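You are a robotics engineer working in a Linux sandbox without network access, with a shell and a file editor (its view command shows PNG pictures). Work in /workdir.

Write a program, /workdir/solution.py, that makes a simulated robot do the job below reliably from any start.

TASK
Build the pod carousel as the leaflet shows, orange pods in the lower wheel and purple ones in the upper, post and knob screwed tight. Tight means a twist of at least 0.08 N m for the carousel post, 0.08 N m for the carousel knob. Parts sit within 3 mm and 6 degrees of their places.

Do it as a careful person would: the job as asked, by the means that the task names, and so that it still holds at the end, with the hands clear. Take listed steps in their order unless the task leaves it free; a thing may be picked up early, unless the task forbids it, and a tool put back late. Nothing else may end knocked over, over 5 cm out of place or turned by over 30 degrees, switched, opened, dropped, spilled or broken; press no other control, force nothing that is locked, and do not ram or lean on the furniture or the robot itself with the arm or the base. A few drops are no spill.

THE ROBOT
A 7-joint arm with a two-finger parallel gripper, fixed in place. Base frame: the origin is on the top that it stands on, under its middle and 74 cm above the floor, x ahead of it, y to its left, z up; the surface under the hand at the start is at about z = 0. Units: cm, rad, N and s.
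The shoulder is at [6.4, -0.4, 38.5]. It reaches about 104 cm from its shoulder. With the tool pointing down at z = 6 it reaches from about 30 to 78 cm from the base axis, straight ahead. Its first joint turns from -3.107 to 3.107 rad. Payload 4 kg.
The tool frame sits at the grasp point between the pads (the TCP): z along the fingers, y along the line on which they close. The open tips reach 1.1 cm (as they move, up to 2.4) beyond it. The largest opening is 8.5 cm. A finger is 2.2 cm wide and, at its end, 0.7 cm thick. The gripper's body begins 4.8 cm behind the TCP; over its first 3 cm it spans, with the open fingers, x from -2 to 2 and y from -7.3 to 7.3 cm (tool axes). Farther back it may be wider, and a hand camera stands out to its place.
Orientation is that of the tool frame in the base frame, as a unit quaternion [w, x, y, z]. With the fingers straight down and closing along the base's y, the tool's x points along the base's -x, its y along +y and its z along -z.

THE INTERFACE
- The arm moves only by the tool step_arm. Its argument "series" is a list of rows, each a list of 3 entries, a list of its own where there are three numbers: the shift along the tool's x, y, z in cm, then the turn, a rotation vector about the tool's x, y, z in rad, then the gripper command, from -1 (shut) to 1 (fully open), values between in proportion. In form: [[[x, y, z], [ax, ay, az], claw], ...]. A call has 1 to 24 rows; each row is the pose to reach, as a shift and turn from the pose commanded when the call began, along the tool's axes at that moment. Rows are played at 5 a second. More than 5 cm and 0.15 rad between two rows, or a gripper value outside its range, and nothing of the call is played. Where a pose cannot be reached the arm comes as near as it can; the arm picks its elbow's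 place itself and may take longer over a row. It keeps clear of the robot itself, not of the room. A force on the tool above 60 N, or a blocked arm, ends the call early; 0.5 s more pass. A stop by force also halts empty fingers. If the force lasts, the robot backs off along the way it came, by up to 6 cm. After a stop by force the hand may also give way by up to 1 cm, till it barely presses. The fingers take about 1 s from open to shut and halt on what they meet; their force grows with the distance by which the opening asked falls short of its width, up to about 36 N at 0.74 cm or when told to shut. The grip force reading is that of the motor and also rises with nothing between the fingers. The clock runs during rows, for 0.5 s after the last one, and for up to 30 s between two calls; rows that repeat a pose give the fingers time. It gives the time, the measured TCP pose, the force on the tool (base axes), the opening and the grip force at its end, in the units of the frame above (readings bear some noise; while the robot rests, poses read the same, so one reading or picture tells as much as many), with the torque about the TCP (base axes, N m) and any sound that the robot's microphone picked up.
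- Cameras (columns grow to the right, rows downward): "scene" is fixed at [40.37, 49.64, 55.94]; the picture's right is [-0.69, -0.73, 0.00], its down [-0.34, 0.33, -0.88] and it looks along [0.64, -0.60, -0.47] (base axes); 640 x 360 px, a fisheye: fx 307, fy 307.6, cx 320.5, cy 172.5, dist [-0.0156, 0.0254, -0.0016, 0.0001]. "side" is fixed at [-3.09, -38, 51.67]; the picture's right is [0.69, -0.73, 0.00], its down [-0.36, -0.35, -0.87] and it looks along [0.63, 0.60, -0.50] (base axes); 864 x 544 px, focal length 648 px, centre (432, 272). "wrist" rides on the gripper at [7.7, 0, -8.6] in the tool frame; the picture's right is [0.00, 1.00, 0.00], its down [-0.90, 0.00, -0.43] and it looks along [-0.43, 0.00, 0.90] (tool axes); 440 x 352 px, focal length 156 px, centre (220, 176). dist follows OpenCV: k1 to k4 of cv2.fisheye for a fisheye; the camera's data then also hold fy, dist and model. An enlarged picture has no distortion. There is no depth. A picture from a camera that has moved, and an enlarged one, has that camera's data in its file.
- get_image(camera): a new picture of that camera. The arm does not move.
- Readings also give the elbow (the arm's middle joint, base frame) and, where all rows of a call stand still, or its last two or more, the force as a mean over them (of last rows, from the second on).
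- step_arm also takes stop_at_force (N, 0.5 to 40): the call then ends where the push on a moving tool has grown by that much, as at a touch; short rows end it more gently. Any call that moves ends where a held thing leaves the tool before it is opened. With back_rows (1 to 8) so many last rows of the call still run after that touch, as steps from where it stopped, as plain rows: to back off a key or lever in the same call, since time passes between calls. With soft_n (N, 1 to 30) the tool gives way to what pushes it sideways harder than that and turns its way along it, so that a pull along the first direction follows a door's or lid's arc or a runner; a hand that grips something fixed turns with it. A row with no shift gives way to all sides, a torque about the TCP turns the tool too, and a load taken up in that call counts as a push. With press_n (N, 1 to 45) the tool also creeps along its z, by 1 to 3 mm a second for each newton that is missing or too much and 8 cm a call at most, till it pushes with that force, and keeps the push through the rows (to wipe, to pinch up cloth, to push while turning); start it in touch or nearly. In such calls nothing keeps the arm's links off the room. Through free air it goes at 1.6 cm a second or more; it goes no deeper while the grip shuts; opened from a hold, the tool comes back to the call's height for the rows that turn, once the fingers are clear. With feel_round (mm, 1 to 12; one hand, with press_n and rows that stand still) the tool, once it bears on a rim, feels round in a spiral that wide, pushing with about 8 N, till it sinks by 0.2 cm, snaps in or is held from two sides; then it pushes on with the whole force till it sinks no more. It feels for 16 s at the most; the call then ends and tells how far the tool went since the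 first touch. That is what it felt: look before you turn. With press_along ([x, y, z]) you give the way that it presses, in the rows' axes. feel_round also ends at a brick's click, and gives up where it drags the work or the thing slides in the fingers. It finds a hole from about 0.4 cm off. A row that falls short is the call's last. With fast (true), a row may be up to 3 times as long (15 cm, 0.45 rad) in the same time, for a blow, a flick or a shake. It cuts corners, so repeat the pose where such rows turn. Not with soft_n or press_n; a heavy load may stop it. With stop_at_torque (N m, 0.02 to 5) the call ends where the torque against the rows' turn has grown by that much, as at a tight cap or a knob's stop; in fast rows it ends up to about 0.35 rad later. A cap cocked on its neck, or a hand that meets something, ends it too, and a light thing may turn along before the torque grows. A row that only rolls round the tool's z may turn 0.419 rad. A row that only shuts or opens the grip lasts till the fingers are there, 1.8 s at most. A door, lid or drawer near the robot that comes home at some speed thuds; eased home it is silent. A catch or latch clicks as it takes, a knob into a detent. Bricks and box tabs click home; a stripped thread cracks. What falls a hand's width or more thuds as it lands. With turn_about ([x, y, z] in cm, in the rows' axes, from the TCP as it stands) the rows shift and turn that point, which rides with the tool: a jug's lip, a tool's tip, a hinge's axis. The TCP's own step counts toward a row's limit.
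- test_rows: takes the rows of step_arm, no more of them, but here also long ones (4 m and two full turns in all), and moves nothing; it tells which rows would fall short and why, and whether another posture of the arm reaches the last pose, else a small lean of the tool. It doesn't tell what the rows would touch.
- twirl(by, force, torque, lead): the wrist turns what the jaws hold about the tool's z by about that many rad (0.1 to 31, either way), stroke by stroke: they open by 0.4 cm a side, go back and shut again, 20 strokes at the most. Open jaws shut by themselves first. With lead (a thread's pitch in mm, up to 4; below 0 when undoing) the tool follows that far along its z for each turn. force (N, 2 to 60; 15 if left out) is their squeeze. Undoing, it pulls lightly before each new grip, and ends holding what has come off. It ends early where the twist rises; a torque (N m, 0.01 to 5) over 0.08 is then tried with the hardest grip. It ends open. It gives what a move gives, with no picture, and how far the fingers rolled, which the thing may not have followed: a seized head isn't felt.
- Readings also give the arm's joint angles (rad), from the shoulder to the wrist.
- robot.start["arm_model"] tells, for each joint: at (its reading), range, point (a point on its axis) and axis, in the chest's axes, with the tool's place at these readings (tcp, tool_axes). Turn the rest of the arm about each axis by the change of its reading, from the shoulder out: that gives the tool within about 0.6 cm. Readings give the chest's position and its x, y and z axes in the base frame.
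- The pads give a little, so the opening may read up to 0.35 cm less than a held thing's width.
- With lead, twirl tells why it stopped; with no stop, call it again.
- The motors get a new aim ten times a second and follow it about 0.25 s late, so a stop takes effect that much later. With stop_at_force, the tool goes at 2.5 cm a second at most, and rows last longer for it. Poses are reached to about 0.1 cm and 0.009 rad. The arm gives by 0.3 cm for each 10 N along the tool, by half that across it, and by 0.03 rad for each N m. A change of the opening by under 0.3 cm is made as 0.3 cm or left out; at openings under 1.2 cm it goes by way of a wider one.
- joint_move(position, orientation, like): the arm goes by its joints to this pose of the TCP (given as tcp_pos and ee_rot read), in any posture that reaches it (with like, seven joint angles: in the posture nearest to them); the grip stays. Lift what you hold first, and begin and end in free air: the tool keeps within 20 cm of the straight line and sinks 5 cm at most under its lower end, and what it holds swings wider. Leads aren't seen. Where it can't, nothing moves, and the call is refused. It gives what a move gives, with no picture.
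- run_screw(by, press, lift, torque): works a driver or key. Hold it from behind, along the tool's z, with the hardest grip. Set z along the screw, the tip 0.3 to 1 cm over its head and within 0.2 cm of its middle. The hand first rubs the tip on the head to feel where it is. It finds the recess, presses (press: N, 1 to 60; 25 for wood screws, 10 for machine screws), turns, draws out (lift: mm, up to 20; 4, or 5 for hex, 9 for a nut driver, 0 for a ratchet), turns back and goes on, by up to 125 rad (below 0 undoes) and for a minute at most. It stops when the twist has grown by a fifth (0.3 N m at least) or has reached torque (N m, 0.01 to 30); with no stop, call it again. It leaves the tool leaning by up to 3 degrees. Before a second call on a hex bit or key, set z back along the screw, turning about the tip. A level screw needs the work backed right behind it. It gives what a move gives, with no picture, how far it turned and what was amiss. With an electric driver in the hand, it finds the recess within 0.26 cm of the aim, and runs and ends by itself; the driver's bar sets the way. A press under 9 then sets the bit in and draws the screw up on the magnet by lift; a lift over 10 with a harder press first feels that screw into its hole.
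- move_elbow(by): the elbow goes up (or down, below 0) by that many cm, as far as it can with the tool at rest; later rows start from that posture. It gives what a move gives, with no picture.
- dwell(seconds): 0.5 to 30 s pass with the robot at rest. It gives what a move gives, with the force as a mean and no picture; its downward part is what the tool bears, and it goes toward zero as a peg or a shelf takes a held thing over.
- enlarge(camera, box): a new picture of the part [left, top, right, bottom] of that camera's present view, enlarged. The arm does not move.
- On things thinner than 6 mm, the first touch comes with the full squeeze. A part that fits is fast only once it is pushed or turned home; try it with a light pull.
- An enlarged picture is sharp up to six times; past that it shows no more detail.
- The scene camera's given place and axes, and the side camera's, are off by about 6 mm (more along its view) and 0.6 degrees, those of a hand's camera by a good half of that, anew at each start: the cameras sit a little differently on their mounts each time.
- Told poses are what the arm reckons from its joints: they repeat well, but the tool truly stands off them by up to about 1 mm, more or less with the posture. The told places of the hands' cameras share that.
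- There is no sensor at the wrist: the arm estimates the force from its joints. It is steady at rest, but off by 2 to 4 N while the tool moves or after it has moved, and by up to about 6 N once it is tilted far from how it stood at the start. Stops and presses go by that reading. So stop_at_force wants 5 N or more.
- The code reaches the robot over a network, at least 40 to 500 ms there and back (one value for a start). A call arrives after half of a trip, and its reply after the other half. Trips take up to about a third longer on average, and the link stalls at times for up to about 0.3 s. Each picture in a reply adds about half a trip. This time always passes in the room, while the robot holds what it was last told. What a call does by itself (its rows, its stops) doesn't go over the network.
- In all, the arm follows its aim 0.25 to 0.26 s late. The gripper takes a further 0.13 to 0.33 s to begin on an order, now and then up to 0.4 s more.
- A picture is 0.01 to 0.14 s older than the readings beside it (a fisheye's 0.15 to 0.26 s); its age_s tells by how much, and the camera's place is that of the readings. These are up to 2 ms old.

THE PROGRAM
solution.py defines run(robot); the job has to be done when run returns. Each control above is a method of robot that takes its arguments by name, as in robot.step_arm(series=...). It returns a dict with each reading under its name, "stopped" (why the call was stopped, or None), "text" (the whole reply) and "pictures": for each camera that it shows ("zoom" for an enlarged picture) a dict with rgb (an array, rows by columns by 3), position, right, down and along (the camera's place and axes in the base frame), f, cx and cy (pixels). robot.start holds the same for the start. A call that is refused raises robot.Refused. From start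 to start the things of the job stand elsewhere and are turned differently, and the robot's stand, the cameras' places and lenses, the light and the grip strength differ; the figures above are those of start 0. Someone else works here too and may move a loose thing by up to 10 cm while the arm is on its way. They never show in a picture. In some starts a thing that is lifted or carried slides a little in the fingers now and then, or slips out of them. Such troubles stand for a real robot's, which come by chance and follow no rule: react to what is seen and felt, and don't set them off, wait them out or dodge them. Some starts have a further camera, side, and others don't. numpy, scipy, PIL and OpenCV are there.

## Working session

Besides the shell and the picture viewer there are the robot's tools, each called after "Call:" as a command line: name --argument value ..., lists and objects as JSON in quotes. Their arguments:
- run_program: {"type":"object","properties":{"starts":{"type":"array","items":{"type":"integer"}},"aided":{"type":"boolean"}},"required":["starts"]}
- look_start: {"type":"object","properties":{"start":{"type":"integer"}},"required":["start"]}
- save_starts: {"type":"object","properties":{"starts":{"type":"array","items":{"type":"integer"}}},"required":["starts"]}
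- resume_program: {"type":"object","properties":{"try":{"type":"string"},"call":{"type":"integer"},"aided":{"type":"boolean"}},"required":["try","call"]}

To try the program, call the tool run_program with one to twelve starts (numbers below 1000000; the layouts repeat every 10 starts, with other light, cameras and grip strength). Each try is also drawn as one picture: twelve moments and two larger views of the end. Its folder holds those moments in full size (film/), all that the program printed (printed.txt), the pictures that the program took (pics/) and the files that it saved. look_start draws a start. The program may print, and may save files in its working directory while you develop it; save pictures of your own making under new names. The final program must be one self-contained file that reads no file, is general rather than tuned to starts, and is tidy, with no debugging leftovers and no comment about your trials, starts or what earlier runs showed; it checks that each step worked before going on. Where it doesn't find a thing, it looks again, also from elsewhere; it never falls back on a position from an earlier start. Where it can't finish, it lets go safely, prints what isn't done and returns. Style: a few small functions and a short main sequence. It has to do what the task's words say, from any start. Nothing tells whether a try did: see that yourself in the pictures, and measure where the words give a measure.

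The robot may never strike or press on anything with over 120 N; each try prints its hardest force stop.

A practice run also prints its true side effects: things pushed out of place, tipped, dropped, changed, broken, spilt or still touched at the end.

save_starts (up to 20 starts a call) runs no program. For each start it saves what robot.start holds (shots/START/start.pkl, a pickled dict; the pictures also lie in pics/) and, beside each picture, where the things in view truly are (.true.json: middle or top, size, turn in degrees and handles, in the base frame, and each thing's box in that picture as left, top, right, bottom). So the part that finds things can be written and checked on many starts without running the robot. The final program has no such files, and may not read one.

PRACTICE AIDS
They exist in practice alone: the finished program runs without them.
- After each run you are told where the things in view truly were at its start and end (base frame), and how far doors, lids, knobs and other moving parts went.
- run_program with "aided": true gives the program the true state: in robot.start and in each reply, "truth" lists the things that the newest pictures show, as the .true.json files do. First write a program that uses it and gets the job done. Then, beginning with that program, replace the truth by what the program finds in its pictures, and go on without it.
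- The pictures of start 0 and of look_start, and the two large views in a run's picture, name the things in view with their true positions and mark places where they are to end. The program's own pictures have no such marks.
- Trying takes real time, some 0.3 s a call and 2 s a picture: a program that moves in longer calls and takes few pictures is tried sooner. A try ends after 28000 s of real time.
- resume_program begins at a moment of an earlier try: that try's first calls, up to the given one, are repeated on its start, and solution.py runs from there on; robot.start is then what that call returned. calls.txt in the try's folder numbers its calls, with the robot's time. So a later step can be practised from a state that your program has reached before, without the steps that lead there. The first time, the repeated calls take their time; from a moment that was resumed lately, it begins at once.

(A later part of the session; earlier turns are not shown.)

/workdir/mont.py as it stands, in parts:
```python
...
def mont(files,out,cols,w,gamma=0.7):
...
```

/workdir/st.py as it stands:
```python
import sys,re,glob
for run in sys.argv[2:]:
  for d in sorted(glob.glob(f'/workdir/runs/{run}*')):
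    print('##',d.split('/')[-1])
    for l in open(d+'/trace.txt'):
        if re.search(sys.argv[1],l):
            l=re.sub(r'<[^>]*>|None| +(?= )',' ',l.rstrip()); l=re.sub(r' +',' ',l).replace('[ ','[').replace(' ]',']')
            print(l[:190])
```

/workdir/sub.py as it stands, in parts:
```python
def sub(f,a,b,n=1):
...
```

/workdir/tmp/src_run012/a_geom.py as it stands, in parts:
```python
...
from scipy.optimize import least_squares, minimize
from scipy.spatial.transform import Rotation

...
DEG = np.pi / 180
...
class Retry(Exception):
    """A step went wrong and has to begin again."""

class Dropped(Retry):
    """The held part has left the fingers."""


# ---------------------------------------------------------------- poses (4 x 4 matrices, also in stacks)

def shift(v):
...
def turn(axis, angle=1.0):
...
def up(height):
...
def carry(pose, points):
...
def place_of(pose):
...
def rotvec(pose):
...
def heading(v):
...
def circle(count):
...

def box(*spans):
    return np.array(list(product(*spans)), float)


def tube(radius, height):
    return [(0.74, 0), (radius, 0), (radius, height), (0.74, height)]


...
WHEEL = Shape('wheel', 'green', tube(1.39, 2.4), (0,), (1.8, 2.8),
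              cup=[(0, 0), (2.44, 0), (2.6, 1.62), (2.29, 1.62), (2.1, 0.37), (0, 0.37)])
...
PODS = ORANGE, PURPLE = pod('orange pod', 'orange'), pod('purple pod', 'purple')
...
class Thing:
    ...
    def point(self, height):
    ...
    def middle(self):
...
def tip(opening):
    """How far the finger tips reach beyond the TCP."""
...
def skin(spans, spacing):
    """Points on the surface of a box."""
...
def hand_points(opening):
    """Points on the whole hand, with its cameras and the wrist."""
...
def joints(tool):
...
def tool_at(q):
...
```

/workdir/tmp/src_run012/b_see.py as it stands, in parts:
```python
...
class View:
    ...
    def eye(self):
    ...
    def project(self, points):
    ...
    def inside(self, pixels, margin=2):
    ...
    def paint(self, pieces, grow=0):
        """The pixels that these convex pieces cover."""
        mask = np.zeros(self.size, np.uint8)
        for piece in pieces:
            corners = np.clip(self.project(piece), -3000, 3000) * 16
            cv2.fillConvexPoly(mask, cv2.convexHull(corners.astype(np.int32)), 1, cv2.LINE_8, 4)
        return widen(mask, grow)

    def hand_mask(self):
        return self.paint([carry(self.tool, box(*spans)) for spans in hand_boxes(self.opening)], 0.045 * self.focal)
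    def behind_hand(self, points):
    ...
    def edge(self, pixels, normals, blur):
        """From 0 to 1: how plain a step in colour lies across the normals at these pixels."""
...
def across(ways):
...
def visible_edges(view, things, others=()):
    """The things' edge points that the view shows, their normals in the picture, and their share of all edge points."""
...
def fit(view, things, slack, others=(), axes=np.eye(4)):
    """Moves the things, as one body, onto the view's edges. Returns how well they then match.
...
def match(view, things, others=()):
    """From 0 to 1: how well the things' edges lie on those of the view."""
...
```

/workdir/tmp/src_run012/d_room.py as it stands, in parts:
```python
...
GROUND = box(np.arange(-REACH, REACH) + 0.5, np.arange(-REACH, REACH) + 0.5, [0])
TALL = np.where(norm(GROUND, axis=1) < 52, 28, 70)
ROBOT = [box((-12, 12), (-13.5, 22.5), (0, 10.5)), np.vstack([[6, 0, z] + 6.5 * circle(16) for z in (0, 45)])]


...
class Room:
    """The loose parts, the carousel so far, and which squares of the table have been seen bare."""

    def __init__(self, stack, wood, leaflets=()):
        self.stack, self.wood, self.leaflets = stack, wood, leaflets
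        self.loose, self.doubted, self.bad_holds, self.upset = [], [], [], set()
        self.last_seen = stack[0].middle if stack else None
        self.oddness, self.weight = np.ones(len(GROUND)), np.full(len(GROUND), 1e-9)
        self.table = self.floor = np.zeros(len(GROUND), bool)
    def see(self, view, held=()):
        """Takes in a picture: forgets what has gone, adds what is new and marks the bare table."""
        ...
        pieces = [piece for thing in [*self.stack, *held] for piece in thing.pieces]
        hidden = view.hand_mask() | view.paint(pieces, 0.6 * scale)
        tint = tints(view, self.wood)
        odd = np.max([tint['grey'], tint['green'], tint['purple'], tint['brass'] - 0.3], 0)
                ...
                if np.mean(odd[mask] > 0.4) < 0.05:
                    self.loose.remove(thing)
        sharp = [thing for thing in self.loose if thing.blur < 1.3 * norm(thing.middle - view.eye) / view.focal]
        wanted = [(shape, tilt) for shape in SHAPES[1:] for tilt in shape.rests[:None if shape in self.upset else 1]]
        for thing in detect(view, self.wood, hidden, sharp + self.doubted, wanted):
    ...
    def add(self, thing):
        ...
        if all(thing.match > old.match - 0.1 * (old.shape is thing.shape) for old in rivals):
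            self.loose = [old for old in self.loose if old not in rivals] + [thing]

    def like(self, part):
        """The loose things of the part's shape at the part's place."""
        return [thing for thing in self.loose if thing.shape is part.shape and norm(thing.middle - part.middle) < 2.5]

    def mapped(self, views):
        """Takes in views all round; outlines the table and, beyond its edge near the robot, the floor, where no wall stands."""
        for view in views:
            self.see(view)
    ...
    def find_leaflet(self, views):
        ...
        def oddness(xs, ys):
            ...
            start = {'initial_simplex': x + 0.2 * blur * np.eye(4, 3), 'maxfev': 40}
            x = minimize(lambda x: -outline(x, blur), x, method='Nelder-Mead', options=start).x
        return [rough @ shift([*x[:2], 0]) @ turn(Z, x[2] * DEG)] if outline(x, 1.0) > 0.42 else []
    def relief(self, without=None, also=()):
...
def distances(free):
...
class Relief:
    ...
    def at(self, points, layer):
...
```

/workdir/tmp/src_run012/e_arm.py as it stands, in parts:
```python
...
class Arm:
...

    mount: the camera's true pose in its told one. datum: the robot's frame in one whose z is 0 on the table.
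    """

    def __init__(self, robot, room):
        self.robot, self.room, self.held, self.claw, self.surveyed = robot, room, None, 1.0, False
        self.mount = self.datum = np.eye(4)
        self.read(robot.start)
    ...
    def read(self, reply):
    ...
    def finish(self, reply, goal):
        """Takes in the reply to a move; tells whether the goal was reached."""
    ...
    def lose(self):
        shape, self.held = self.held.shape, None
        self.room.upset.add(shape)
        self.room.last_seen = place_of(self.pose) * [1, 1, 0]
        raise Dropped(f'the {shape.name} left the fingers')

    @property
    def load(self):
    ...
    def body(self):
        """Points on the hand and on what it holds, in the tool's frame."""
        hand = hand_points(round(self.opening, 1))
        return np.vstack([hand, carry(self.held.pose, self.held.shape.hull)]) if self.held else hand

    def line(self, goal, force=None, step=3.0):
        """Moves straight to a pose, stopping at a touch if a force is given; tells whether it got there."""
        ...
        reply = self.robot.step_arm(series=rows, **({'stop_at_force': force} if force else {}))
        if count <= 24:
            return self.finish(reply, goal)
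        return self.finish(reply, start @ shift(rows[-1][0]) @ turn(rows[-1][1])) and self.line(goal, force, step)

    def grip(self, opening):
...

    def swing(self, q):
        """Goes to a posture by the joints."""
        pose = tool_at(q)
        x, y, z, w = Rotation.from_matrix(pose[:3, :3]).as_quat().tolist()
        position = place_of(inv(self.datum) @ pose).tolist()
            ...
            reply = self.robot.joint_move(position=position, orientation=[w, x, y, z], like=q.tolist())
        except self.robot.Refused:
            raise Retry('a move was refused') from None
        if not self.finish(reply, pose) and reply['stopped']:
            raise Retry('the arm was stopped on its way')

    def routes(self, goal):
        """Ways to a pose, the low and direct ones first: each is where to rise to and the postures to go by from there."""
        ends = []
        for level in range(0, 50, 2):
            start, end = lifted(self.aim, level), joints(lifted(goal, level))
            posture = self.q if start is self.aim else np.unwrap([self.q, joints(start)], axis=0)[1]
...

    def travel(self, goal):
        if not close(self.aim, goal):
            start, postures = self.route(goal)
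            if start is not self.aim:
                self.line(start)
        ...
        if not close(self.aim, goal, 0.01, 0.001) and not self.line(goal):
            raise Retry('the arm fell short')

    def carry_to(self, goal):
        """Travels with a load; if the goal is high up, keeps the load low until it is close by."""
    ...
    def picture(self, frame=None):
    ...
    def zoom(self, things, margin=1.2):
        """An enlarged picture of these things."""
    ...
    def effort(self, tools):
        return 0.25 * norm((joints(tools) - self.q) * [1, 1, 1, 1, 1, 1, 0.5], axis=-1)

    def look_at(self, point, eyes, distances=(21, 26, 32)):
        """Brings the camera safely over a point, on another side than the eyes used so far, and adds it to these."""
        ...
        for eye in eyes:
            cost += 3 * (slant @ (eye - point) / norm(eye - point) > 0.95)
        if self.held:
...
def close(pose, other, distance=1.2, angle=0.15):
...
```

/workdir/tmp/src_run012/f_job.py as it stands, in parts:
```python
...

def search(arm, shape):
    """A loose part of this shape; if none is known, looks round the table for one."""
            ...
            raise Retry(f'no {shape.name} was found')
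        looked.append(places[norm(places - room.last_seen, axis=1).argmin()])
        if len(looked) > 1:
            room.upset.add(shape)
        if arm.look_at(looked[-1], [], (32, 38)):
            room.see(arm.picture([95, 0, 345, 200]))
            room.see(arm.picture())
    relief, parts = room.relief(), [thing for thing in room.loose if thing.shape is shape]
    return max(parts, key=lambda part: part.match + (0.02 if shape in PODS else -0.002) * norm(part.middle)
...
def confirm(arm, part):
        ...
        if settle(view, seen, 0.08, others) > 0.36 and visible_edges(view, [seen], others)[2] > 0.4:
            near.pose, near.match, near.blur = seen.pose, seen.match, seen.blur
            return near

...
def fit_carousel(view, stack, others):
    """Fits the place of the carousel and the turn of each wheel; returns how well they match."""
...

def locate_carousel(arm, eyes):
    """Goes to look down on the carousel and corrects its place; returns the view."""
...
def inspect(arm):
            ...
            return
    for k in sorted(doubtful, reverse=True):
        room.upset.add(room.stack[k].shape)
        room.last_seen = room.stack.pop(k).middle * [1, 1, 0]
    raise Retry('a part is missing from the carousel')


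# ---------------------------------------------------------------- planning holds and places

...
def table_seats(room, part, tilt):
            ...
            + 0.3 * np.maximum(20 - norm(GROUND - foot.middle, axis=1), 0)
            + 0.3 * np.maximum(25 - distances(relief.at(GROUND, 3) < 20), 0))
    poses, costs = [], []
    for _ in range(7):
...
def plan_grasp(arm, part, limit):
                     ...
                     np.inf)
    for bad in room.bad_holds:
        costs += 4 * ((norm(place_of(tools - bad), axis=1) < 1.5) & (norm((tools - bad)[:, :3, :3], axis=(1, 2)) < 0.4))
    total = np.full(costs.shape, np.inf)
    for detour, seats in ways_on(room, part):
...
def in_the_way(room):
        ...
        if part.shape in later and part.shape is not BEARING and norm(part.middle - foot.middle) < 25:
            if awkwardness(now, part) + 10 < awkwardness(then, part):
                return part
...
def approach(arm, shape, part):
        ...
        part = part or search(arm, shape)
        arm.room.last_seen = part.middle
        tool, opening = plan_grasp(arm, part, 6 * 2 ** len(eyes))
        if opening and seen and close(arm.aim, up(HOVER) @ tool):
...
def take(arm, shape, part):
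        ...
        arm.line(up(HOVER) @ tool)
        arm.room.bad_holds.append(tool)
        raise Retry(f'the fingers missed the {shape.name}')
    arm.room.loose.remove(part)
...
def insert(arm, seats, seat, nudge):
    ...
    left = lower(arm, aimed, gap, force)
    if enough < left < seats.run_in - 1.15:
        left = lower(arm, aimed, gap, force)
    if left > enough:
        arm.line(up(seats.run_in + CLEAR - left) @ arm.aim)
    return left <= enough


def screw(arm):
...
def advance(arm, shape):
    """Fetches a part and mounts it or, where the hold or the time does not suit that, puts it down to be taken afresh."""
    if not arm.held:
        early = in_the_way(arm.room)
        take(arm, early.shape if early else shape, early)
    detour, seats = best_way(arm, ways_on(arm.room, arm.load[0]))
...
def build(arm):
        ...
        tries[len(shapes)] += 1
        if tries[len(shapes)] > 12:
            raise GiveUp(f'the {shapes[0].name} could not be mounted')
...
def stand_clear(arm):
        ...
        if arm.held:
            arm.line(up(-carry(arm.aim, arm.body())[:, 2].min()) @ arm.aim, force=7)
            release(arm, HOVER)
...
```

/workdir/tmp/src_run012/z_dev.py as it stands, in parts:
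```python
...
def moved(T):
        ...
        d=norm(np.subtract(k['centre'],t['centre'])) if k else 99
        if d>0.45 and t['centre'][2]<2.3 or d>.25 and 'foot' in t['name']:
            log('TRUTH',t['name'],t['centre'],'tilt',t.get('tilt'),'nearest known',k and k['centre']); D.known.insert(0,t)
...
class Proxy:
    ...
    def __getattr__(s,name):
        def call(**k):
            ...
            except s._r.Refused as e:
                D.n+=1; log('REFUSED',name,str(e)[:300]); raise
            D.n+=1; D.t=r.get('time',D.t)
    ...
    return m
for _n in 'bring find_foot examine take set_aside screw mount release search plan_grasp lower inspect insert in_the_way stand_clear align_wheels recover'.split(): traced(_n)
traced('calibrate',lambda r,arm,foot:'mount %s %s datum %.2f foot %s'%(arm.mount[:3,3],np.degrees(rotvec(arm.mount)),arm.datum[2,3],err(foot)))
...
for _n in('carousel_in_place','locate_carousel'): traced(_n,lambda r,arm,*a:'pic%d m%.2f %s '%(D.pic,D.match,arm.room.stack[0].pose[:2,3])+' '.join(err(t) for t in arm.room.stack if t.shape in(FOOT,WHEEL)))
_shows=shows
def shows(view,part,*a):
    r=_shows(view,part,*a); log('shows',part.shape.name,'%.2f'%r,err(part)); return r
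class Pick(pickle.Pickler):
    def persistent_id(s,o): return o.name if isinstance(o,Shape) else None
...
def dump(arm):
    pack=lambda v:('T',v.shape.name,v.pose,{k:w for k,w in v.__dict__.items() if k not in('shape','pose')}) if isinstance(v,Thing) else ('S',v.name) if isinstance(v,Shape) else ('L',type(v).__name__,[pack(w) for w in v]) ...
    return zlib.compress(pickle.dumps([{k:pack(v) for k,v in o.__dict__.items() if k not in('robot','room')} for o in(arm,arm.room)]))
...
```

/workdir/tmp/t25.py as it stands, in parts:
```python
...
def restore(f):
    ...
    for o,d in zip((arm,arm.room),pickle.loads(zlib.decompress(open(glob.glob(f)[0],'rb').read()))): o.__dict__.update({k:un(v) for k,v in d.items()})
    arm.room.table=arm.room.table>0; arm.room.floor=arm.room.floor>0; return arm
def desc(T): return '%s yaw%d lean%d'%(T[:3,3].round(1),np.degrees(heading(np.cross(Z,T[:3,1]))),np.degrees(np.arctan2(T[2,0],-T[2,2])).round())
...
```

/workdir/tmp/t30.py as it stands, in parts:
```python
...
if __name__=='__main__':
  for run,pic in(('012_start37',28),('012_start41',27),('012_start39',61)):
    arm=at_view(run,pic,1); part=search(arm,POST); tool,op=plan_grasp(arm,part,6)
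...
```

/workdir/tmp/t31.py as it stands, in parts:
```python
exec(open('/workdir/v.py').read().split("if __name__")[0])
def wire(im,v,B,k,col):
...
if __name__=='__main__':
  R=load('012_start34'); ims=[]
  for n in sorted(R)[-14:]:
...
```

View /workdir/tmp/a.png

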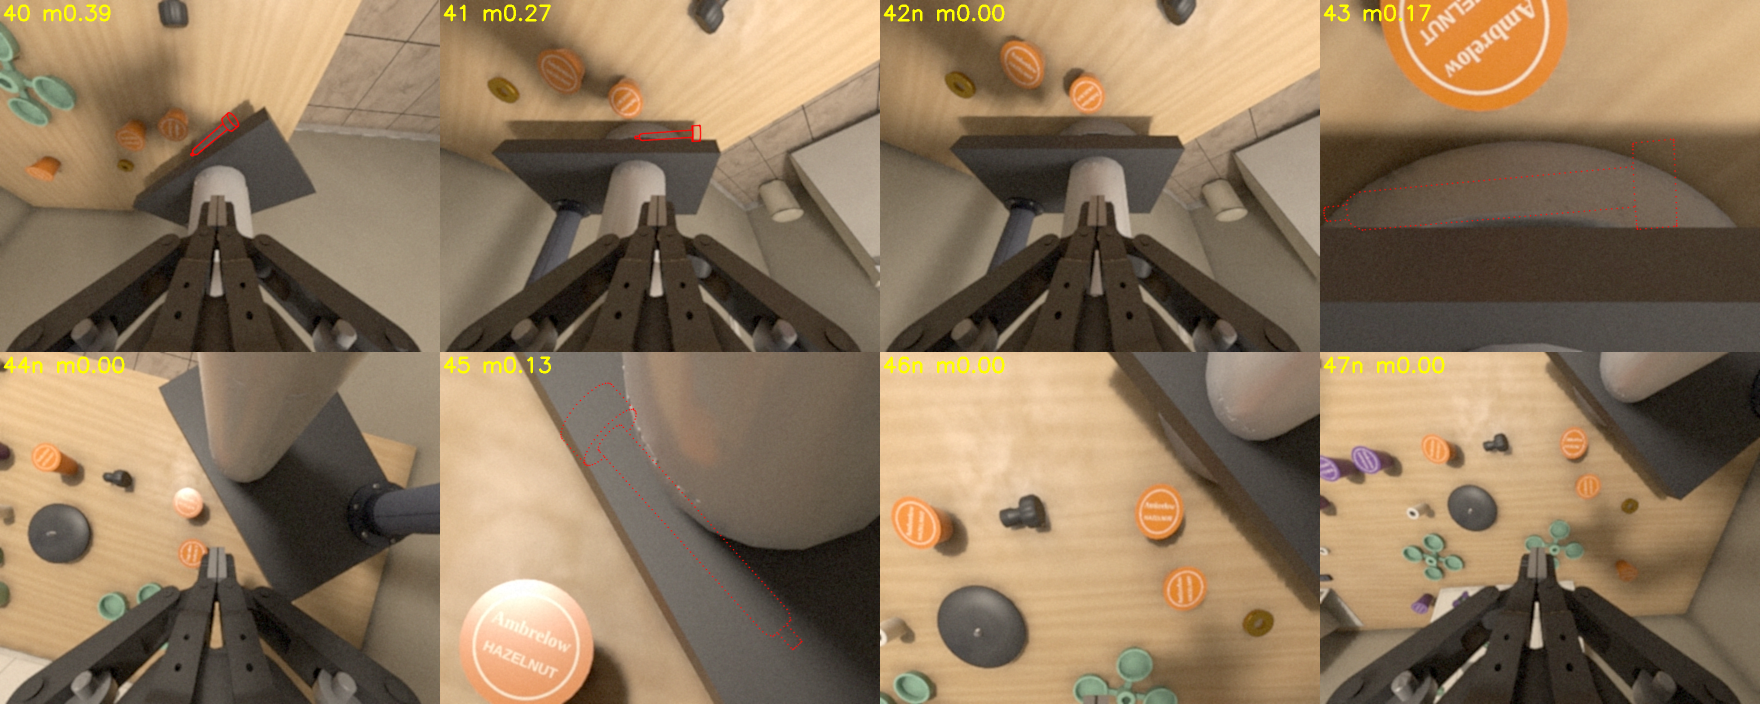

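```bash
cd /workdir && export OMP_NUM_THREADS=1 && cat > tmp/t33.py <<'E'
exec(open('/workdir/tmp/t31.py').read().split("if __name__")[0])
from scipy.optimize import minimize
V=[view_of(load('012_start39')[n]) for n in (40,41,42,44,46,47)]+[view_of(load('012_start34')[n]) for n in (61,64,66,68)]
def edges_box(x):
    B=box(x[0:2],x[2:4],x[4:6]); return [(a,b) for i,a in enumerate(B) for b in B[i+1:] if (abs(a-b)>1e-6).sum()==1 and (a[2]==x[5] or a[0]==b[0]==x[1])]
def score(segs,blur):
    s=[]
    for v in V:
        for a,b in segs:
            P=np.linspace(a,b,20); u=v.project(P); w=v.project(P+.01*(b-a))-u; ok=v.inside(u)&~v.behind_hand(P)&(carry(inv(v.camera),P)[:,2]>3)
            if ok.any(): s+=list(v.edge(u[None,ok],across(w[ok]),blur)[0])
    return np.mean(s)
x=np.array([-11,11,-12.5,21.5,8,10.])
for blur in(4.,2.,1.): x=minimize(lambda x:-score(edges_box(x),blur),x,method='Nelder-Mead',options=dict(initial_simplex=x+.25*blur*np.eye(7,6),maxfev=300)).x
print(x)
def arc(c): C=circle(90)[np.r_[-9:10]]*c[1]+[c[0],0,c[2]]; return list(zip(C[:-1],C[1:]))
V0=V; V=[V0[1],V0[2],V0[8],view_of(load('012_start39')[43])]; c=np.array([0,12.,1])
for blur in(4.,2.,1.): c=minimize(lambda c:-score(arc([0,c[1],c[2]]),blur),c,method='Nelder-Mead',options=dict(initial_simplex=c+.25*blur*np.eye(4,3),maxfev=80)).x
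print(c); ims=[]
for v in [V0[2],V0[3],V0[6],V0[7],V0[8],V[3]]:
    im=cv2.resize((255*(v.rgb[:,:,::-1]/255)**.6).astype(np.uint8),None,fx=2,fy=2); wire(im,v,box(x[0:2],x[2:4],x[4:6]),2,(0,0,255))
    for P,col in ((circle(90)*c[1]+c[2]*Z,(0,255,0)),(circle(30)*3+[-9,17,10],(255,0,0)),(circle(30)*3+[-9,17,30],(255,0,0)),(circle(30)*4.6+[6.2,0,10],(255,0,0)),(circle(60)*9+[0,0,1],(255,0,255))):
        P=P[carry(inv(v.camera),P)[:,2]>3]
        if len(P): cv2.polylines(im,[((v.project(P)+.5)*2).astype(np.int32)],False,col,1,cv2.LINE_AA)
    ims.append(im)
mont(ims,'tmp/a.png',3,560)
E
python tmp/t33.py
```

```text
Traceback (most recent call last):
  File "/workdir/tmp/t33.py", line 1, in <module>
    exec(open('/workdir/tmp/t31.py').read().split("if __name__")[0])
    ~~~~^^^^^^^^^^^^^^^^^^^^^^^^^^^^^^^^^^^^^^^^^^^^^^^^^^^^^^^^^^^^
  File "<string>", line 1
    exec(open('/workdir/v.py').read().split("
                                            ^
SyntaxError: unterminated string literal (detected at line 1)
```

View /workdir/tmp/a.png

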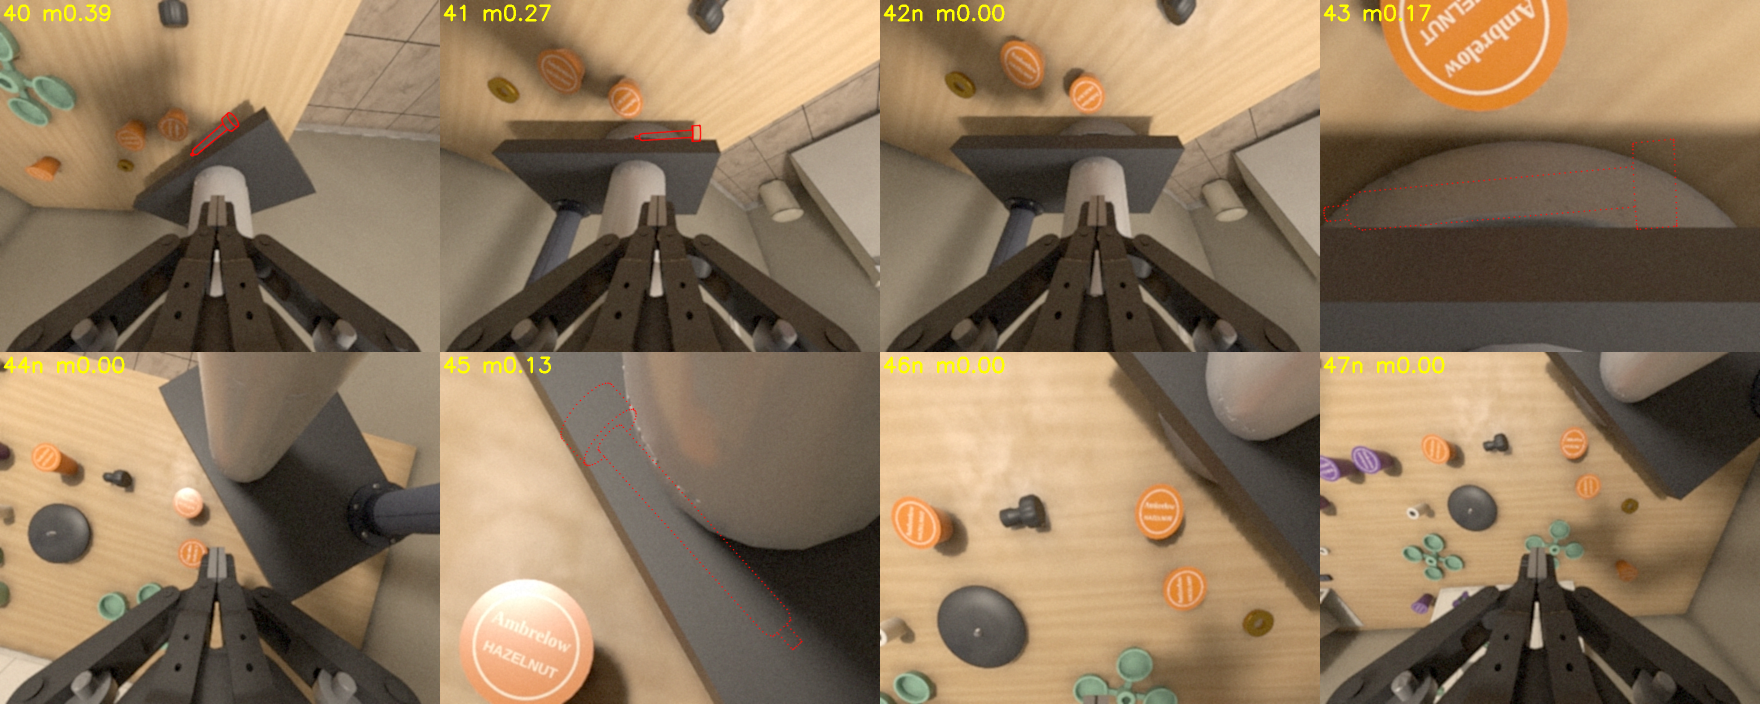

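```bash
cd /workdir && export OMP_NUM_THREADS=1 && cat > lib.py <<'E'
exec(open('/workdir/v.py').read().split("\nif __name__")[0])
exec(open('/workdir/tmp/t25.py').read().split("\nif __name__")[0].split("\n",1)[1])
import re
def wire(im,v,B,k,col):
    for a in B:
        for b in B:
            if (abs(a-b)>1e-6).sum()==1:
                P=np.linspace(a,b,30); z=carry(inv(v.camera),P)[:,2]; u=((v.project(P[z>3])+.5)*k).astype(np.int32)
                if len(u)>1: cv2.polylines(im,[u],False,col,1,cv2.LINE_AA)
def tagged(runs,tag):
    for run in runs:
        for d in sorted(glob.glob(f'/workdir/runs/{run}*')):
            if not os.path.exists(d+'/views.pkl'): continue
            R=load(d.split('/')[-1])
            for l in open(d+'/trace.txt'):
                m=re.search(r'= (%s) .*?pic(\d+)'%tag,l)
                if m and int(m[2]) in R: r=R[int(m[2])]; r['run']=d.split('/')[-1]; r['tag']=m[1]; yield r
def true_of(r,th):
    c=[t for t in r['truth'] if NAMES.get(t['name']) is th.shape]
    return min(c,key=lambda t:norm(th.middle-t['centre'])) if c else None
def at_view(run,pic,step=None):
    r=load(run)[pic]; arm=restore(f'/workdir/runs/{run}*/state_{step or r["step"]}_*')
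    arm.room.loose=[Thing(BY[n],p,.5) for n,p in r['loose']]; arm.room.stack=[Thing(BY[n],p,.5) for n,p in r['stack']]
    arm.aim=arm.pose=r['tool']; arm.q=joints(arm.aim); arm.opening=r['opening']
    arm.held=Thing(BY[r['load'][0][0]],inv(r['tool'])@r['load'][0][1]) if r['load'] else None
    return arm
E
sed -i "1s#.*#exec(open('lib.py').read())#" tmp/t33.py && python tmp/t33.py
```

```text
[ -9.027  12.052 -12.943  21.614   6.841   9.991]
[ 0.    13.076  2.168]
```

View /workdir/tmp/a.png

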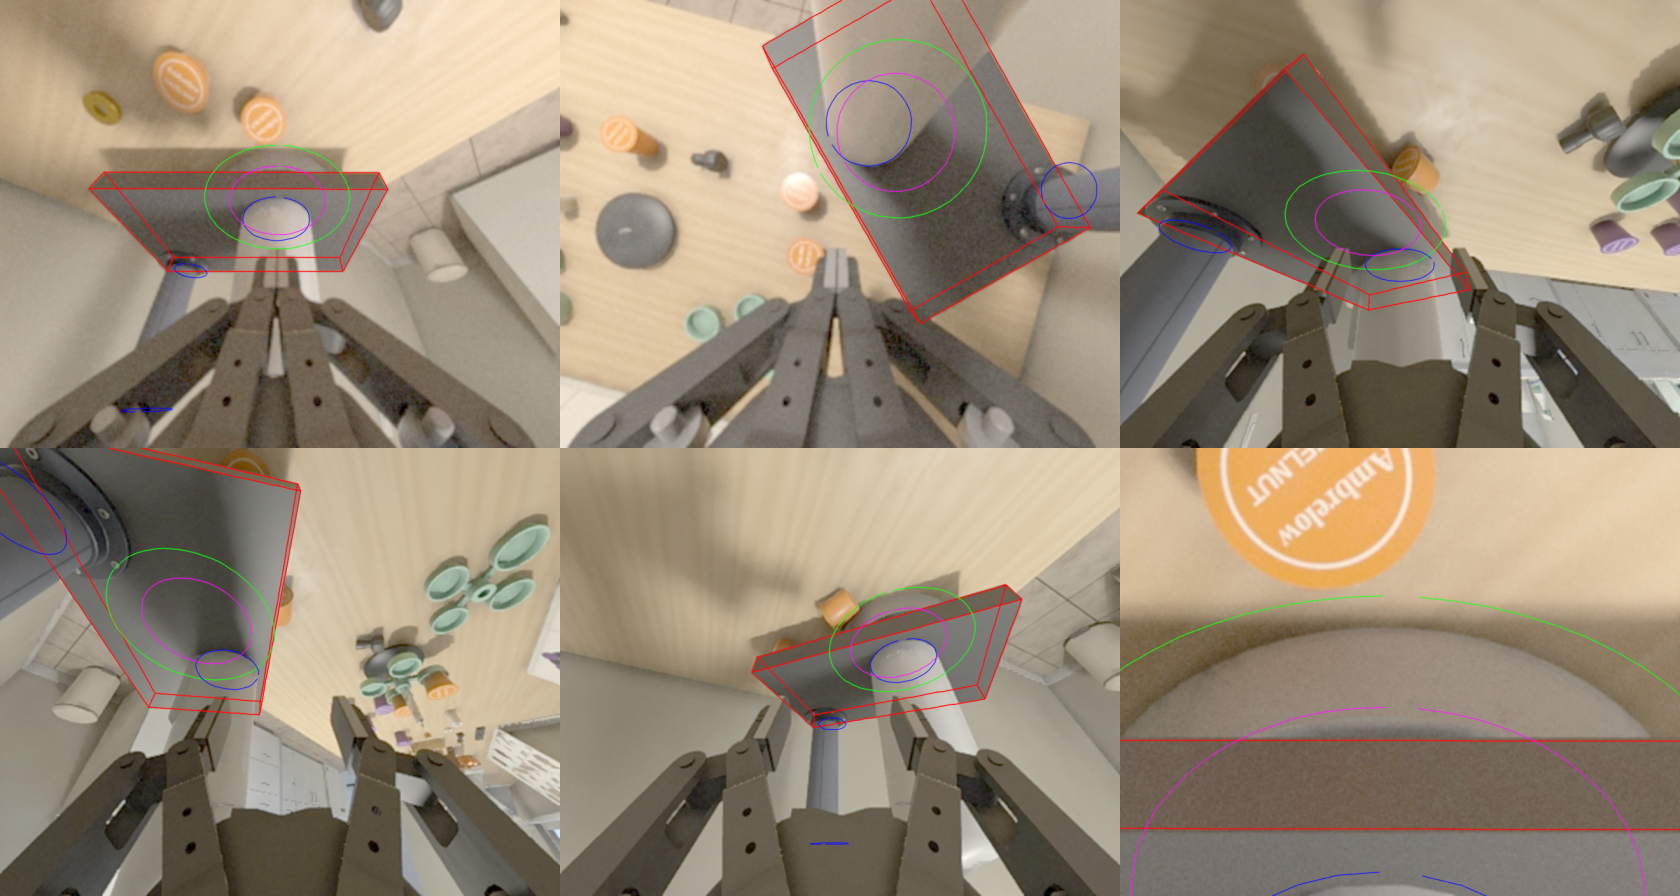

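```bash
cd /workdir && cat sub.py && cat > tmp/p1.py <<'E'
from sub import sub
# --- pictures
sub('b','''        for piece in pieces:
            corners = np.clip(self.project(piece), -3000, 3000) * 16
            cv2.fillConvexPoly(mask, cv2.convexHull(corners.astype(np.int32)), 1, cv2.LINE_8, 4)
''','''        for piece in pieces:
            ahead = piece[(piece - self.eye) @ self.camera[:3, 2] > 0.5]
            if len(ahead):
                corners = np.clip(self.project(ahead), -3000, 3000) * 16
                cv2.fillConvexPoly(mask, cv2.convexHull(corners.astype(np.int32)), 1, cv2.LINE_8, 4)
''')
sub('a','''def box(*spans):
    return np.array(list(product(*spans)), float)
''','''def box(*spans):
    return np.array(list(product(*spans)), float)


def pillar(x, y, radius, height):
    return np.vstack([[x, y, z] + radius * circle(24) for z in (0, height)])
''')
# --- room
sub('d','''ROBOT = [box((-12, 12), (-13.5, 22.5), (0, 10.5)), np.vstack([[6, 0, z] + 6.5 * circle(16) for z in (0, 45)])]
''','''BASE = [skin(((-9, 12.1), (-13, 21.7), (6.8, 10)), 3), pillar(0, 0, 12.1, 1.3), pillar(0, 0, 8.5, 7)]
ROBOT = BASE + [pillar(6, 0, 6.5, 70), pillar(-5.5, 17, 4, 90)]
''')
sub('d','''        self.loose, self.doubted, self.bad_holds, self.upset = [], [], [], set()
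        self.last_seen = stack[0].middle if stack else None
''','''        self.loose, self.doubted, self.fallen, self.upset = [], [], [], set()
        self.last_seen = stack[0].middle if stack else None
''')
sub('d','''        hidden = view.hand_mask() | view.paint(pieces, 0.6 * scale)
''','''        hidden = view.hand_mask() | view.paint(pieces, 0.6 * scale) | view.paint(BASE, 0.3 * scale)
''')
sub('d','''            self.loose = [old for old in self.loose if old not in rivals] + [thing]
''','''            self.loose = [old for old in self.loose if old not in rivals] + [thing]
            under = KDTree(np.vstack(thing.pieces) * [1, 1, 0]).query(GROUND, distance_upper_bound=3)[0] < 3
            self.oddness[under] = np.minimum(self.oddness[under], 0.2)

    def miss(self, part):
        """Notes that a part is not where it should be, and may lie anywhere and anyhow."""
        self.upset.add(part.shape)
        self.last_seen = part.middle * [1, 1, 0]
''')
sub('a','''from scipy.spatial.transform import Rotation''','''from scipy.spatial import KDTree
from scipy.spatial.transform import Rotation''')
sub('a','''class Dropped(Retry):
    """The held part has left the fingers."""


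''','')
# --- arm
sub('e','''    mount: the camera's true pose in its told one. datum: the robot's frame in one whose z is 0 on the table.
''','''    mount: the camera's true pose in its told one. datum: the robot's frame in one whose z is 0 on the table.
    failed: poses that have led to nothing.
''')
sub('e','''        self.robot, self.room, self.held, self.claw, self.surveyed = robot, room, None, 1.0, False
''','''        self.robot, self.room, self.held, self.claw, self.failed, self.surveyed = robot, room, None, 1.0, [], False
''')
sub('e','''        shape, self.held = self.held.shape, None
        self.room.upset.add(shape)
        self.room.last_seen = place_of(self.pose) * [1, 1, 0]
        raise Dropped(f'the {shape.name} left the fingers')
''','''        part, self.held = self.load[0], None
        self.room.miss(part)
        self.room.fallen.append(part)
        raise Retry(f'the {part.shape.name} left the fingers')
''')
sub('e','''        """Points on the hand and on what it holds, in the tool's frame."""
        hand = hand_points(round(self.opening, 1))
        return np.vstack([hand, carry(self.held.pose, self.held.shape.hull)]) if self.held else hand
''','''        """Points on the hand and on what it holds, wherever that may slide to, in the tool's frame."""
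        hand = hand_points(round(self.opening, 1))
        if not self.held:
            return hand
        slides = up(tip(self.opening) - 0.5) @ turn(Y, [-0.3, 0, 0.3]) @ up(1.1 - tip(self.opening))
        return np.vstack([hand, *carry(slides @ self.held.pose, self.held.shape.hull[::2])])
''')
sub('e','''        if count <= 24:
            return self.finish(reply, goal)
        return self.finish(reply, start @ shift(rows[-1][0]) @ turn(rows[-1][1])) and self.line(goal, force, step)
''','''        arrived = self.finish(reply, start @ shift(rows[-1][0]) @ turn(rows[-1][1]))
        if "on the row's line" in reply['text']:
            share = place_of(inv(start) @ self.pose) @ place_of(way) / (norm(place_of(way)) ** 2 + 1e-9)
            self.aim = start @ shift(place_of(way) * share) @ turn(rotvec(way) * share)
        return arrived and (count <= 24 or self.line(goal, force, step))
''')
sub('e','''        """Goes to a posture by the joints."""
        pose = tool_at(q)
''','''        """Goes to a posture by the joints, in shorter moves if a long one is refused."""
        pose = tool_at(q)
''')
sub('e','''        except self.robot.Refused:
            raise Retry('a move was refused') from None
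        if not self.finish(reply, pose) and reply['stopped']:
            raise Retry('the arm was stopped on its way')
''','''        except self.robot.Refused:
            if abs(q - self.q).max() > 0.25 and halvings:
                for posture in ((self.q + q) / 2, q):
                    self.swing(posture, halvings - 1)
            elif not self.line(pose):
                raise Retry('the arm found no way') from None
        else:
            if not self.finish(reply, pose) and reply['stopped']:
                raise Retry('the arm was stopped on its way')
''')
sub('e','def swing(self, q):','def swing(self, q, halvings=3):')
sub('e','''    def travel(self, goal):
        if not close(self.aim, goal):
''','''    def travel(self, goal):
        self.failed.append(goal)
        if not close(self.aim, goal):
''')
sub('e','''            raise Retry('the arm fell short')
''','''            raise Retry('the arm fell short')
        self.failed.pop()
''')
sub('e','''        return 0.25 * norm((joints(tools) - self.q) * [1, 1, 1, 1, 1, 1, 0.5], axis=-1)
''','''        """The cost of going to these poses: low for staying, high where the arm has failed before."""
        def near(pose, distance, angle):
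            return (norm(place_of(tools - pose), axis=1) < distance) & (norm((tools - pose)[:, :3, :3], axis=(1, 2)) < angle)

        way = norm((joints(tools) - self.q) * [1, 1, 1, 1, 1, 1, 0.5], axis=-1)
        return 0.25 * way + 2.5 * ~near(self.aim, 1.1, 0.11) + sum(4 * near(pose, 2, 0.4) for pose in self.failed)
''')
sub('e','''            cost += 3 * (slant''','''            cost += 6 * (slant''')
# --- job
sub('f','''    for bad in room.bad_holds:
        costs += 4 * ((norm(place_of(tools - bad), axis=1) < 1.5) & (norm((tools - bad)[:, :3, :3], axis=(1, 2)) < 0.4))
''','')
sub('f','''        arm.room.bad_holds.append(tool)
''','''        arm.failed.append(up(HOVER) @ tool)
''')
sub('f','''def search(arm, shape):''','''def look_round(arm, place):
    if arm.look_at(place, [], (32, 38)):
        arm.room.see(arm.picture([95, 0, 345, 200]))
        arm.room.see(arm.picture())


def search(arm, shape):''')
sub('f','''        if arm.look_at(looked[-1], [], (32, 38)):
            room.see(arm.picture([95, 0, 345, 200]))
            room.see(arm.picture())
''','''        look_round(arm, looked[-1])
''')
sub('f','''        arm.room.last_seen = part.middle
        tool, opening = plan''','''        tool, opening = plan''')
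sub('f','''            near.pose, near.match, near.blur = seen.pose, seen.match, seen.blur
''','''            near.pose, near.match, near.blur, room.last_seen = seen.pose, seen.match, seen.blur, seen.middle
''')
sub('f','''    for k in sorted(doubtful, reverse=True):
        room.upset.add(room.stack[k].shape)
        room.last_seen = room.stack.pop(k).middle * [1, 1, 0]
''','''    for k in sorted(doubtful, reverse=True):
        room.miss(room.stack.pop(k))
''')
sub('f','''            + 0.3 * np.maximum(25 - distances(relief.at(GROUND, 3) < 20), 0))
''','''            + 0.3 * np.maximum(25 - distances(relief.at(GROUND, 3) < 20), 0) + 0.25 * np.maximum(15 - distances(~room.floor), 0))
''')
sub('f','''            if awkwardness(now, part) + 10 < awkwardness(then, part):''','''            if awkwardness(now, part) + 10 < min(awkwardness(then, part), 25):''')
sub('f','''            arm.line(up(-carry(arm.aim, arm.body())[:, 2].min()) @ arm.aim, force=7)''','''            arm.line(up(-np.vstack(arm.load[0].pieces)[:, 2].min()) @ arm.aim, force=7)''')
E
python tmp/p1.py
```

```text
def sub(f,a,b,n=1):
    f='/workdir/src/'+[x for x in __import__('os').listdir('/workdir/src') if x.startswith(f)][0]
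    s=open(f).read(); assert s.count(a)>=1,(f,a); open(f,'w').write(s.replace(a,b,n))
```

```bash
cd /workdir && cat > tmp/p2.py <<'E'
from sub import sub
sub('d','''        self.loose, self.doubted, self.fallen, self.upset = [], [], [], set()
        self.last_seen = stack[0].middle if stack else None
''','''        self.loose, self.doubted, self.missed, self.fallen, self.upset = [], [], [], [], set()
''')
sub('d','''    """The loose parts, the carousel so far, and which squares of the table have been seen bare."""
''','''    """The carousel so far, the loose parts, and which squares of the table have been seen bare.

    doubted: sightings that did not hold. missed: parts as they were before they went. fallen: those still to look after.
    upset: the shapes that may lie otherwise than usual.
    """
''')
sub('d','''                    self.loose.remove(thing)
''','''                    self.loose.remove(thing)
                    self.missed.append(thing)
''')
sub('d','''    def miss(self, part):
        """Notes that a part is not where it should be, and may lie anywhere and anyhow."""
        self.upset.add(part.shape)
        self.last_seen = part.middle * [1, 1, 0]
''','''    def note_fall(self, part):
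        self.upset.add(part.shape)
        self.missed.append(part)
        self.fallen.append(part)
''')
sub('e','''        self.room.miss(part)
        self.room.fallen.append(part)
''','''        self.room.note_fall(part)
''')
sub('f','room.miss(room.stack.pop(k))','room.note_fall(room.stack.pop(k))')
sub('f','''            near.pose, near.match, near.blur, room.last_seen = seen.pose, seen.match, seen.blur, seen.middle
''','''            near.pose, near.match, near.blur = seen.pose, seen.match, seen.blur
''')
sub('f','''        looked.append(places[norm(places - room.last_seen, axis=1).argmin()])
''','''        hints = [thing.middle for thing in room.missed + room.doubted if thing.shape is shape] or [room.stack[0].middle]
        looked.append(places[KDTree(hints).query(places)[0].argmin()])
''')
old=open('src/f_job.py').read()
a=old.index('def locate_carousel'); b=old.index('# ---------------------------------------------------------------- planning holds')
new='''def trace_carousel(view, stack, others):
    """The stack, moved to the place and turn nearby at which it matches the view best."""
    steps, found = box(range(-13, 14), range(-13, 14), [0]), []
    for angle in range(-40, 50, 10) if any(thing.shape is WHEEL for thing in stack) else [0]:
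        turned = shift(stack[0].middle) @ turn(Z, angle * DEG) @ shift(-stack[0].middle)
        points, normals, _ = visible_edges(view, [Thing(thing.shape, turned @ thing.pose) for thing in stack], others)
        if len(points) > 20:
            fine, rough = (view.edge(view.project(points + steps[:, None]), normals, blur).mean(1) for blur in (2.0, 8.0))
            for step in steps[np.argsort(0.5 * rough - fine)[:3]]:
                seen = [Thing(thing.shape, shift(step) @ turned @ thing.pose) for thing in stack]
                found.append((fit(view, seen, [0.4, 0.4, 0, 0, 0, 0.06], others), seen))
    return max(found, key=lambda option: option[0])[1] if found else stack


def locate_carousel(arm, eyes):
    """Goes to look down on the carousel and corrects its place; returns the view."""
    stack = seen = arm.room.stack
    for attempt in range(4):
        if arm.look_at(seen[0].point(12 if len(stack) > 1 else 2), eyes, (30, 36) if attempt else (21, 26, 32)):
            seen = trace_carousel(arm.picture(), stack, arm.load) if attempt else stack
            seen, view = [Thing(thing.shape, thing.pose) for thing in seen], arm.zoom(seen)
            if fit_carousel(view, seen, arm.load) > 0.4 - 0.03 * attempt:
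                stack[:] = seen
                return view
    raise Retry('the carousel was not seen')


def shows(view, part, stack):
    """Whether the view shows a part in its place on the carousel; a pod's place in its cup is corrected."""
    others = [thing for thing in stack if norm(thing.middle - part.middle) > 0.5 or thing.shape is not part.shape]
    seen = Thing(part.shape, part.pose)
    score = fit(view, [seen], [0.08, 0.08, 0, 0, 0, 0], others)
    if score > 0.5 and part.shape in PODS and norm(seen.middle - part.middle) < 0.35:
        part.pose = seen.pose
    return score > 0.38


def inspect(arm):
    """Looks whether the last parts are on the carousel, from up to three sides, and strikes out those that are not."""
    room, eyes = arm.room, []
    wheels = [k for k, thing in enumerate(room.stack) if thing.shape is WHEEL]
    doubtful = {len(room.stack) - 1, *range(wheels[-1] + 1 if wheels else 99, len(room.stack))} - {0}
    for _ in range(3):
        view = locate_carousel(arm, eyes)
        doubtful = {k for k in doubtful if not shows(view, room.stack[k], room.stack)}
        if not doubtful:
            return
    for k in sorted(doubtful, reverse=True):
        room.note_fall(room.stack.pop(k))
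    raise Retry('a part is missing from the carousel')


def look_after(arm, part):
    """Looks where a part has fallen: on the table, and on the carousel if that was under it."""
    room = arm.room
    look_round(arm, part.middle * [1, 1, 0])
    if norm((part.middle - room.stack[0].middle)[:2]) < 9 + part.shape.radius:
        view = locate_carousel(arm, [])
        if part.shape is still_to_do(room.stack)[0]:
            seats = carousel_seats(room.stack, part.shape)
            landed = Thing(part.shape, seats.poses[norm(place_of(seats.poses - part.pose), axis=1).argmin()], 0.5)
            if shows(view, landed, room.stack):
                (room.loose if seats.screwed else room.stack).append(landed)
        inspect(arm)


'''
open('src/f_job.py','w').write(old[:a]+new+old[b:])
sub('f','''    if enough < left < seats.run_in - 1.15:
        left = lower(arm, aimed, gap, force)
    if left > enough:
        arm.line(up(seats.run_in + CLEAR - left) @ arm.aim)
    return left <= enough
''','''    if enough < left < seats.run_in - 1.15:
        left = lower(arm, shift(place_of(arm.load[0].pose - aimed) * [1, 1, 0]) @ aimed, gap, force)
    seated = (0.25 if seats.screwed else -1) < left <= enough
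    if not seated:
        arm.line(up(seats.run_in + CLEAR - left) @ arm.aim)
    return seated
''')
sub('f','''    if not arm.held:
        early = in_the_way(arm.room)
''','''    if arm.room.fallen and not arm.held:
        return look_after(arm, arm.room.fallen.pop())
    if not arm.held:
        early = in_the_way(arm.room)
''')
sub('f','''        if tries[len(shapes)] > 12:''','''        if tries[len(shapes)] > 16:''')
# harness
sub('z','''_shows=shows
def shows(view,part,*a):
    r=_shows(view,part,*a); log('shows',part.shape.name,'%.2f'%r,err(part)); return r
''','''_shows=shows
def shows(view,part,*a):
    r=_shows(view,part,*a); log('shows',part.shape.name,'%.2f'%D.match,err(part)); return r
''')
sub('z',"stand_clear align_wheels recover'","stand_clear look_after look_round trace_carousel'")
sub('z',"log('REFUSED',name,str(e)[:300])","log('REFUSED',name,np.array(k.get('position',0)),np.array(k.get('like',0)),D.arm.q,str(e)[:20])")
sub('z',"""        if d>0.45 and t['centre'][2]<2.3""","""        if t['name'] not in NAMES and 'leaflet' not in t['name']: continue
        if d>0.45 and t['centre'][2]<2.3""")
sub('z',"""('L',type(v).__name__,[pack(w) for w in v]) if isinstance(v,(list,set))""","""('L',type(v).__name__,[pack(w) for w in v]) if isinstance(v,(list,set))""")
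E
python tmp/p2.py && sed -i 's/arm.room.table=arm.room.table>0; arm.room.floor=arm.room.floor>0; return arm/arm.room.table=arm.room.table>0; arm.room.floor=arm.room.floor>0; [o.__dict__.setdefault(k,[]) for o,k in((arm,"failed"),(arm.room,"missed"),(arm.room,"fallen"))]; return arm/' tmp/t25.py
export OMP_NUM_THREADS=1; cat > tmp/t34.py <<'E'
exec(open('lib.py').read())
# trace_carousel on wide pictures with a shifted prior; shows for absent parts
rng=np.random.default_rng(0)
for run in ('012_start30','012_start38','012_start46','012_start35'):
    R=load(run); out=[]
    for n,r in R.items():
        if len(r['stack'])<1 or r['step']<1: continue
        P=json.load(open(r['file'][:-4]+'.json'))
        if P['f']>160: continue
        v=view_of(r); st=things(r['stack']); c=st[0].middle
        if not v.inside(v.project([c]),60).all() or v.eye[2]<20 or norm(v.eye-c)>42 or visible_edges(v,st,things(r['load']))[2]<.9: continue
        a=rng.uniform(0,7); M=shift([9*np.cos(a),9*np.sin(a),0])@shift(c)@turn(Z,rng.uniform(-.7,.7))@shift(-c)
        t0=time.time(); s=trace_carousel(v,[Thing(t.shape,M@t.pose) for t in st],things(r['load']))
        out.append('%d:n%d e%.1f m%.2f t%.0f'%(n,len(st),max(norm(s[0].middle-c),min(norm(s[-1].middle-t.middle) for t in st)),match(v,s),time.time()-t0))
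    print(run,out,flush=True)
E
python tmp/t34.py
```

```text
012_start30 ['24:n1 e0.0 m0.68 t0']
012_start38 ['46:n3 e0.1 m0.61 t0']
012_start46 []
012_start35 ['104:n1 e0.0 m0.61 t0', '108:n1 e0.1 m0.70 t0', '116:n1 e0.0 m0.73 t0']
```

```bash
cd /workdir && export OMP_NUM_THREADS=1; sed -i "s/,60).all() or v.eye\[2\]<20 or norm(v.eye-c)>42 or visible_edges(v,st,things(r\['load'\]))\[2\]<.9/,25).all() or len(st)<4 or norm(v.eye-c)>45 or visible_edges(v,st,things(r['load']))[2]<.7/" tmp/t34.py; cat >> tmp/t34.py <<'E'
R=load('012_start33')
for n in range(89,104):
    r=R[n]; v=view_of(r)
    if v.focal>160: continue
    st=things(r['stack']); ld=things(r['load']); o=[]
    for S in (st,[t for t in st if t.shape not in PODS]):
        s=trace_carousel(v,S,ld); o.append((s[0].middle[:2].round(1),round(heading(s[3].pose[:3,0])/DEG%90),round(match(v,s,ld),2)))
    print(n,o)
# absent parts
for r in tagged(['012_start30','012_start38','012_start46'],'locate_carousel'):
    st=things(r['stack']); S=still_to_do(st)
    if not S: continue
    v=view_of(r); st=things(r['fits'][[len(f[1]) for f in r['fits']].index(len(st))][1]); seats=carousel_seats(st,S[0])
    print(S[0].name[:4],[round(fit(v,[Thing(S[0],p)],[.08,.08,0,0,0,0],st),2) for p in seats.poses[::24]],end='; ')
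E
python tmp/t34.py; python st.py 'shows' 012_start3[0258] 012_start46 | awk '/shows/{n=$4; v=($5=="pod")?$6:$5; if(!(n in lo)||v<lo[n])lo[n]=v; if(v>hi[n])hi[n]=v} END{for(n in lo)print n,lo[n],hi[n]}'
```

```text
012_start30 []
012_start38 []
012_start46 []
012_start35 ['143:n6 e0.0 m0.54 t1']
90 [(array([51.8, 19.6]), 52, 0.33), (array([51.6, 19.8]), 50, 0.46)]
92 [(array([54.7, 20. ]), 48, 0.35), (array([51.5, 19.8]), 50, 0.49)]
94 [(array([51.5, 19.9]), 51, 0.36), (array([51.5, 19.8]), 51, 0.49)]
99 [(array([51.7, 19.7]), 51, 0.34), (array([51.6, 19.7]), 50, 0.46)]
101 [(array([54.7, 20. ]), 50, 0.34), (array([51.5, 19.8]), 50, 0.48)]
103 [(array([51.6, 19.9]), 49, 0.35), (array([51.5, 19.8]), 51, 0.49)]
bear [0.21]; whee [0.11]; oran [0.21, 0.16, 0.16, 0.36]; oran [0.25, 0.2, 0.23]; oran [0.19, 0.26]; oran [0.18]; slee [0.5]; whee [0.17]; purp [0.22, 0.22, 0.11, 0.18]; purp [0.26, 0.24, 0.13]; purp [0.19, 0.21]; purp [0.26]; knob [0.19]; bear [0.18]; whee [0.07]; oran [0.19, 0.21, 0.17, 0.22]; oran [0.18, 0.22, 0.18]; oran [0.17, 0.23]; oran [0.22]; slee [0.41]; whee [0.14]; purp [0.17, 0.17, 0.16, 0.19]; purp [0.15, 0.21, 0.24]; purp [0.11, 0.18]; purp [0.29]; knob [0.21]; bear [0.2]; whee [0.07]; oran [0.19, 0.16, 0.17, 0.34]; oran [0.13, 0.2, 0.15]; oran [0.22, 0.28]; oran [0.17]; slee [0.47]; whee [0.15]; purp [0.22, 0.19, 0.1, 0.19]; purp [0.14, 0.26, 0.19]; purp [0.19, 0.15]; purp [0.18]; knob [0.2]; orange 0.61 0.82
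purple 0.59 0.85
wheel 0.52 0.62
bearing 0.62 0.79
knob 0.53 0.58
post 0.60 0.66
sleeve 0.55 0.64
```

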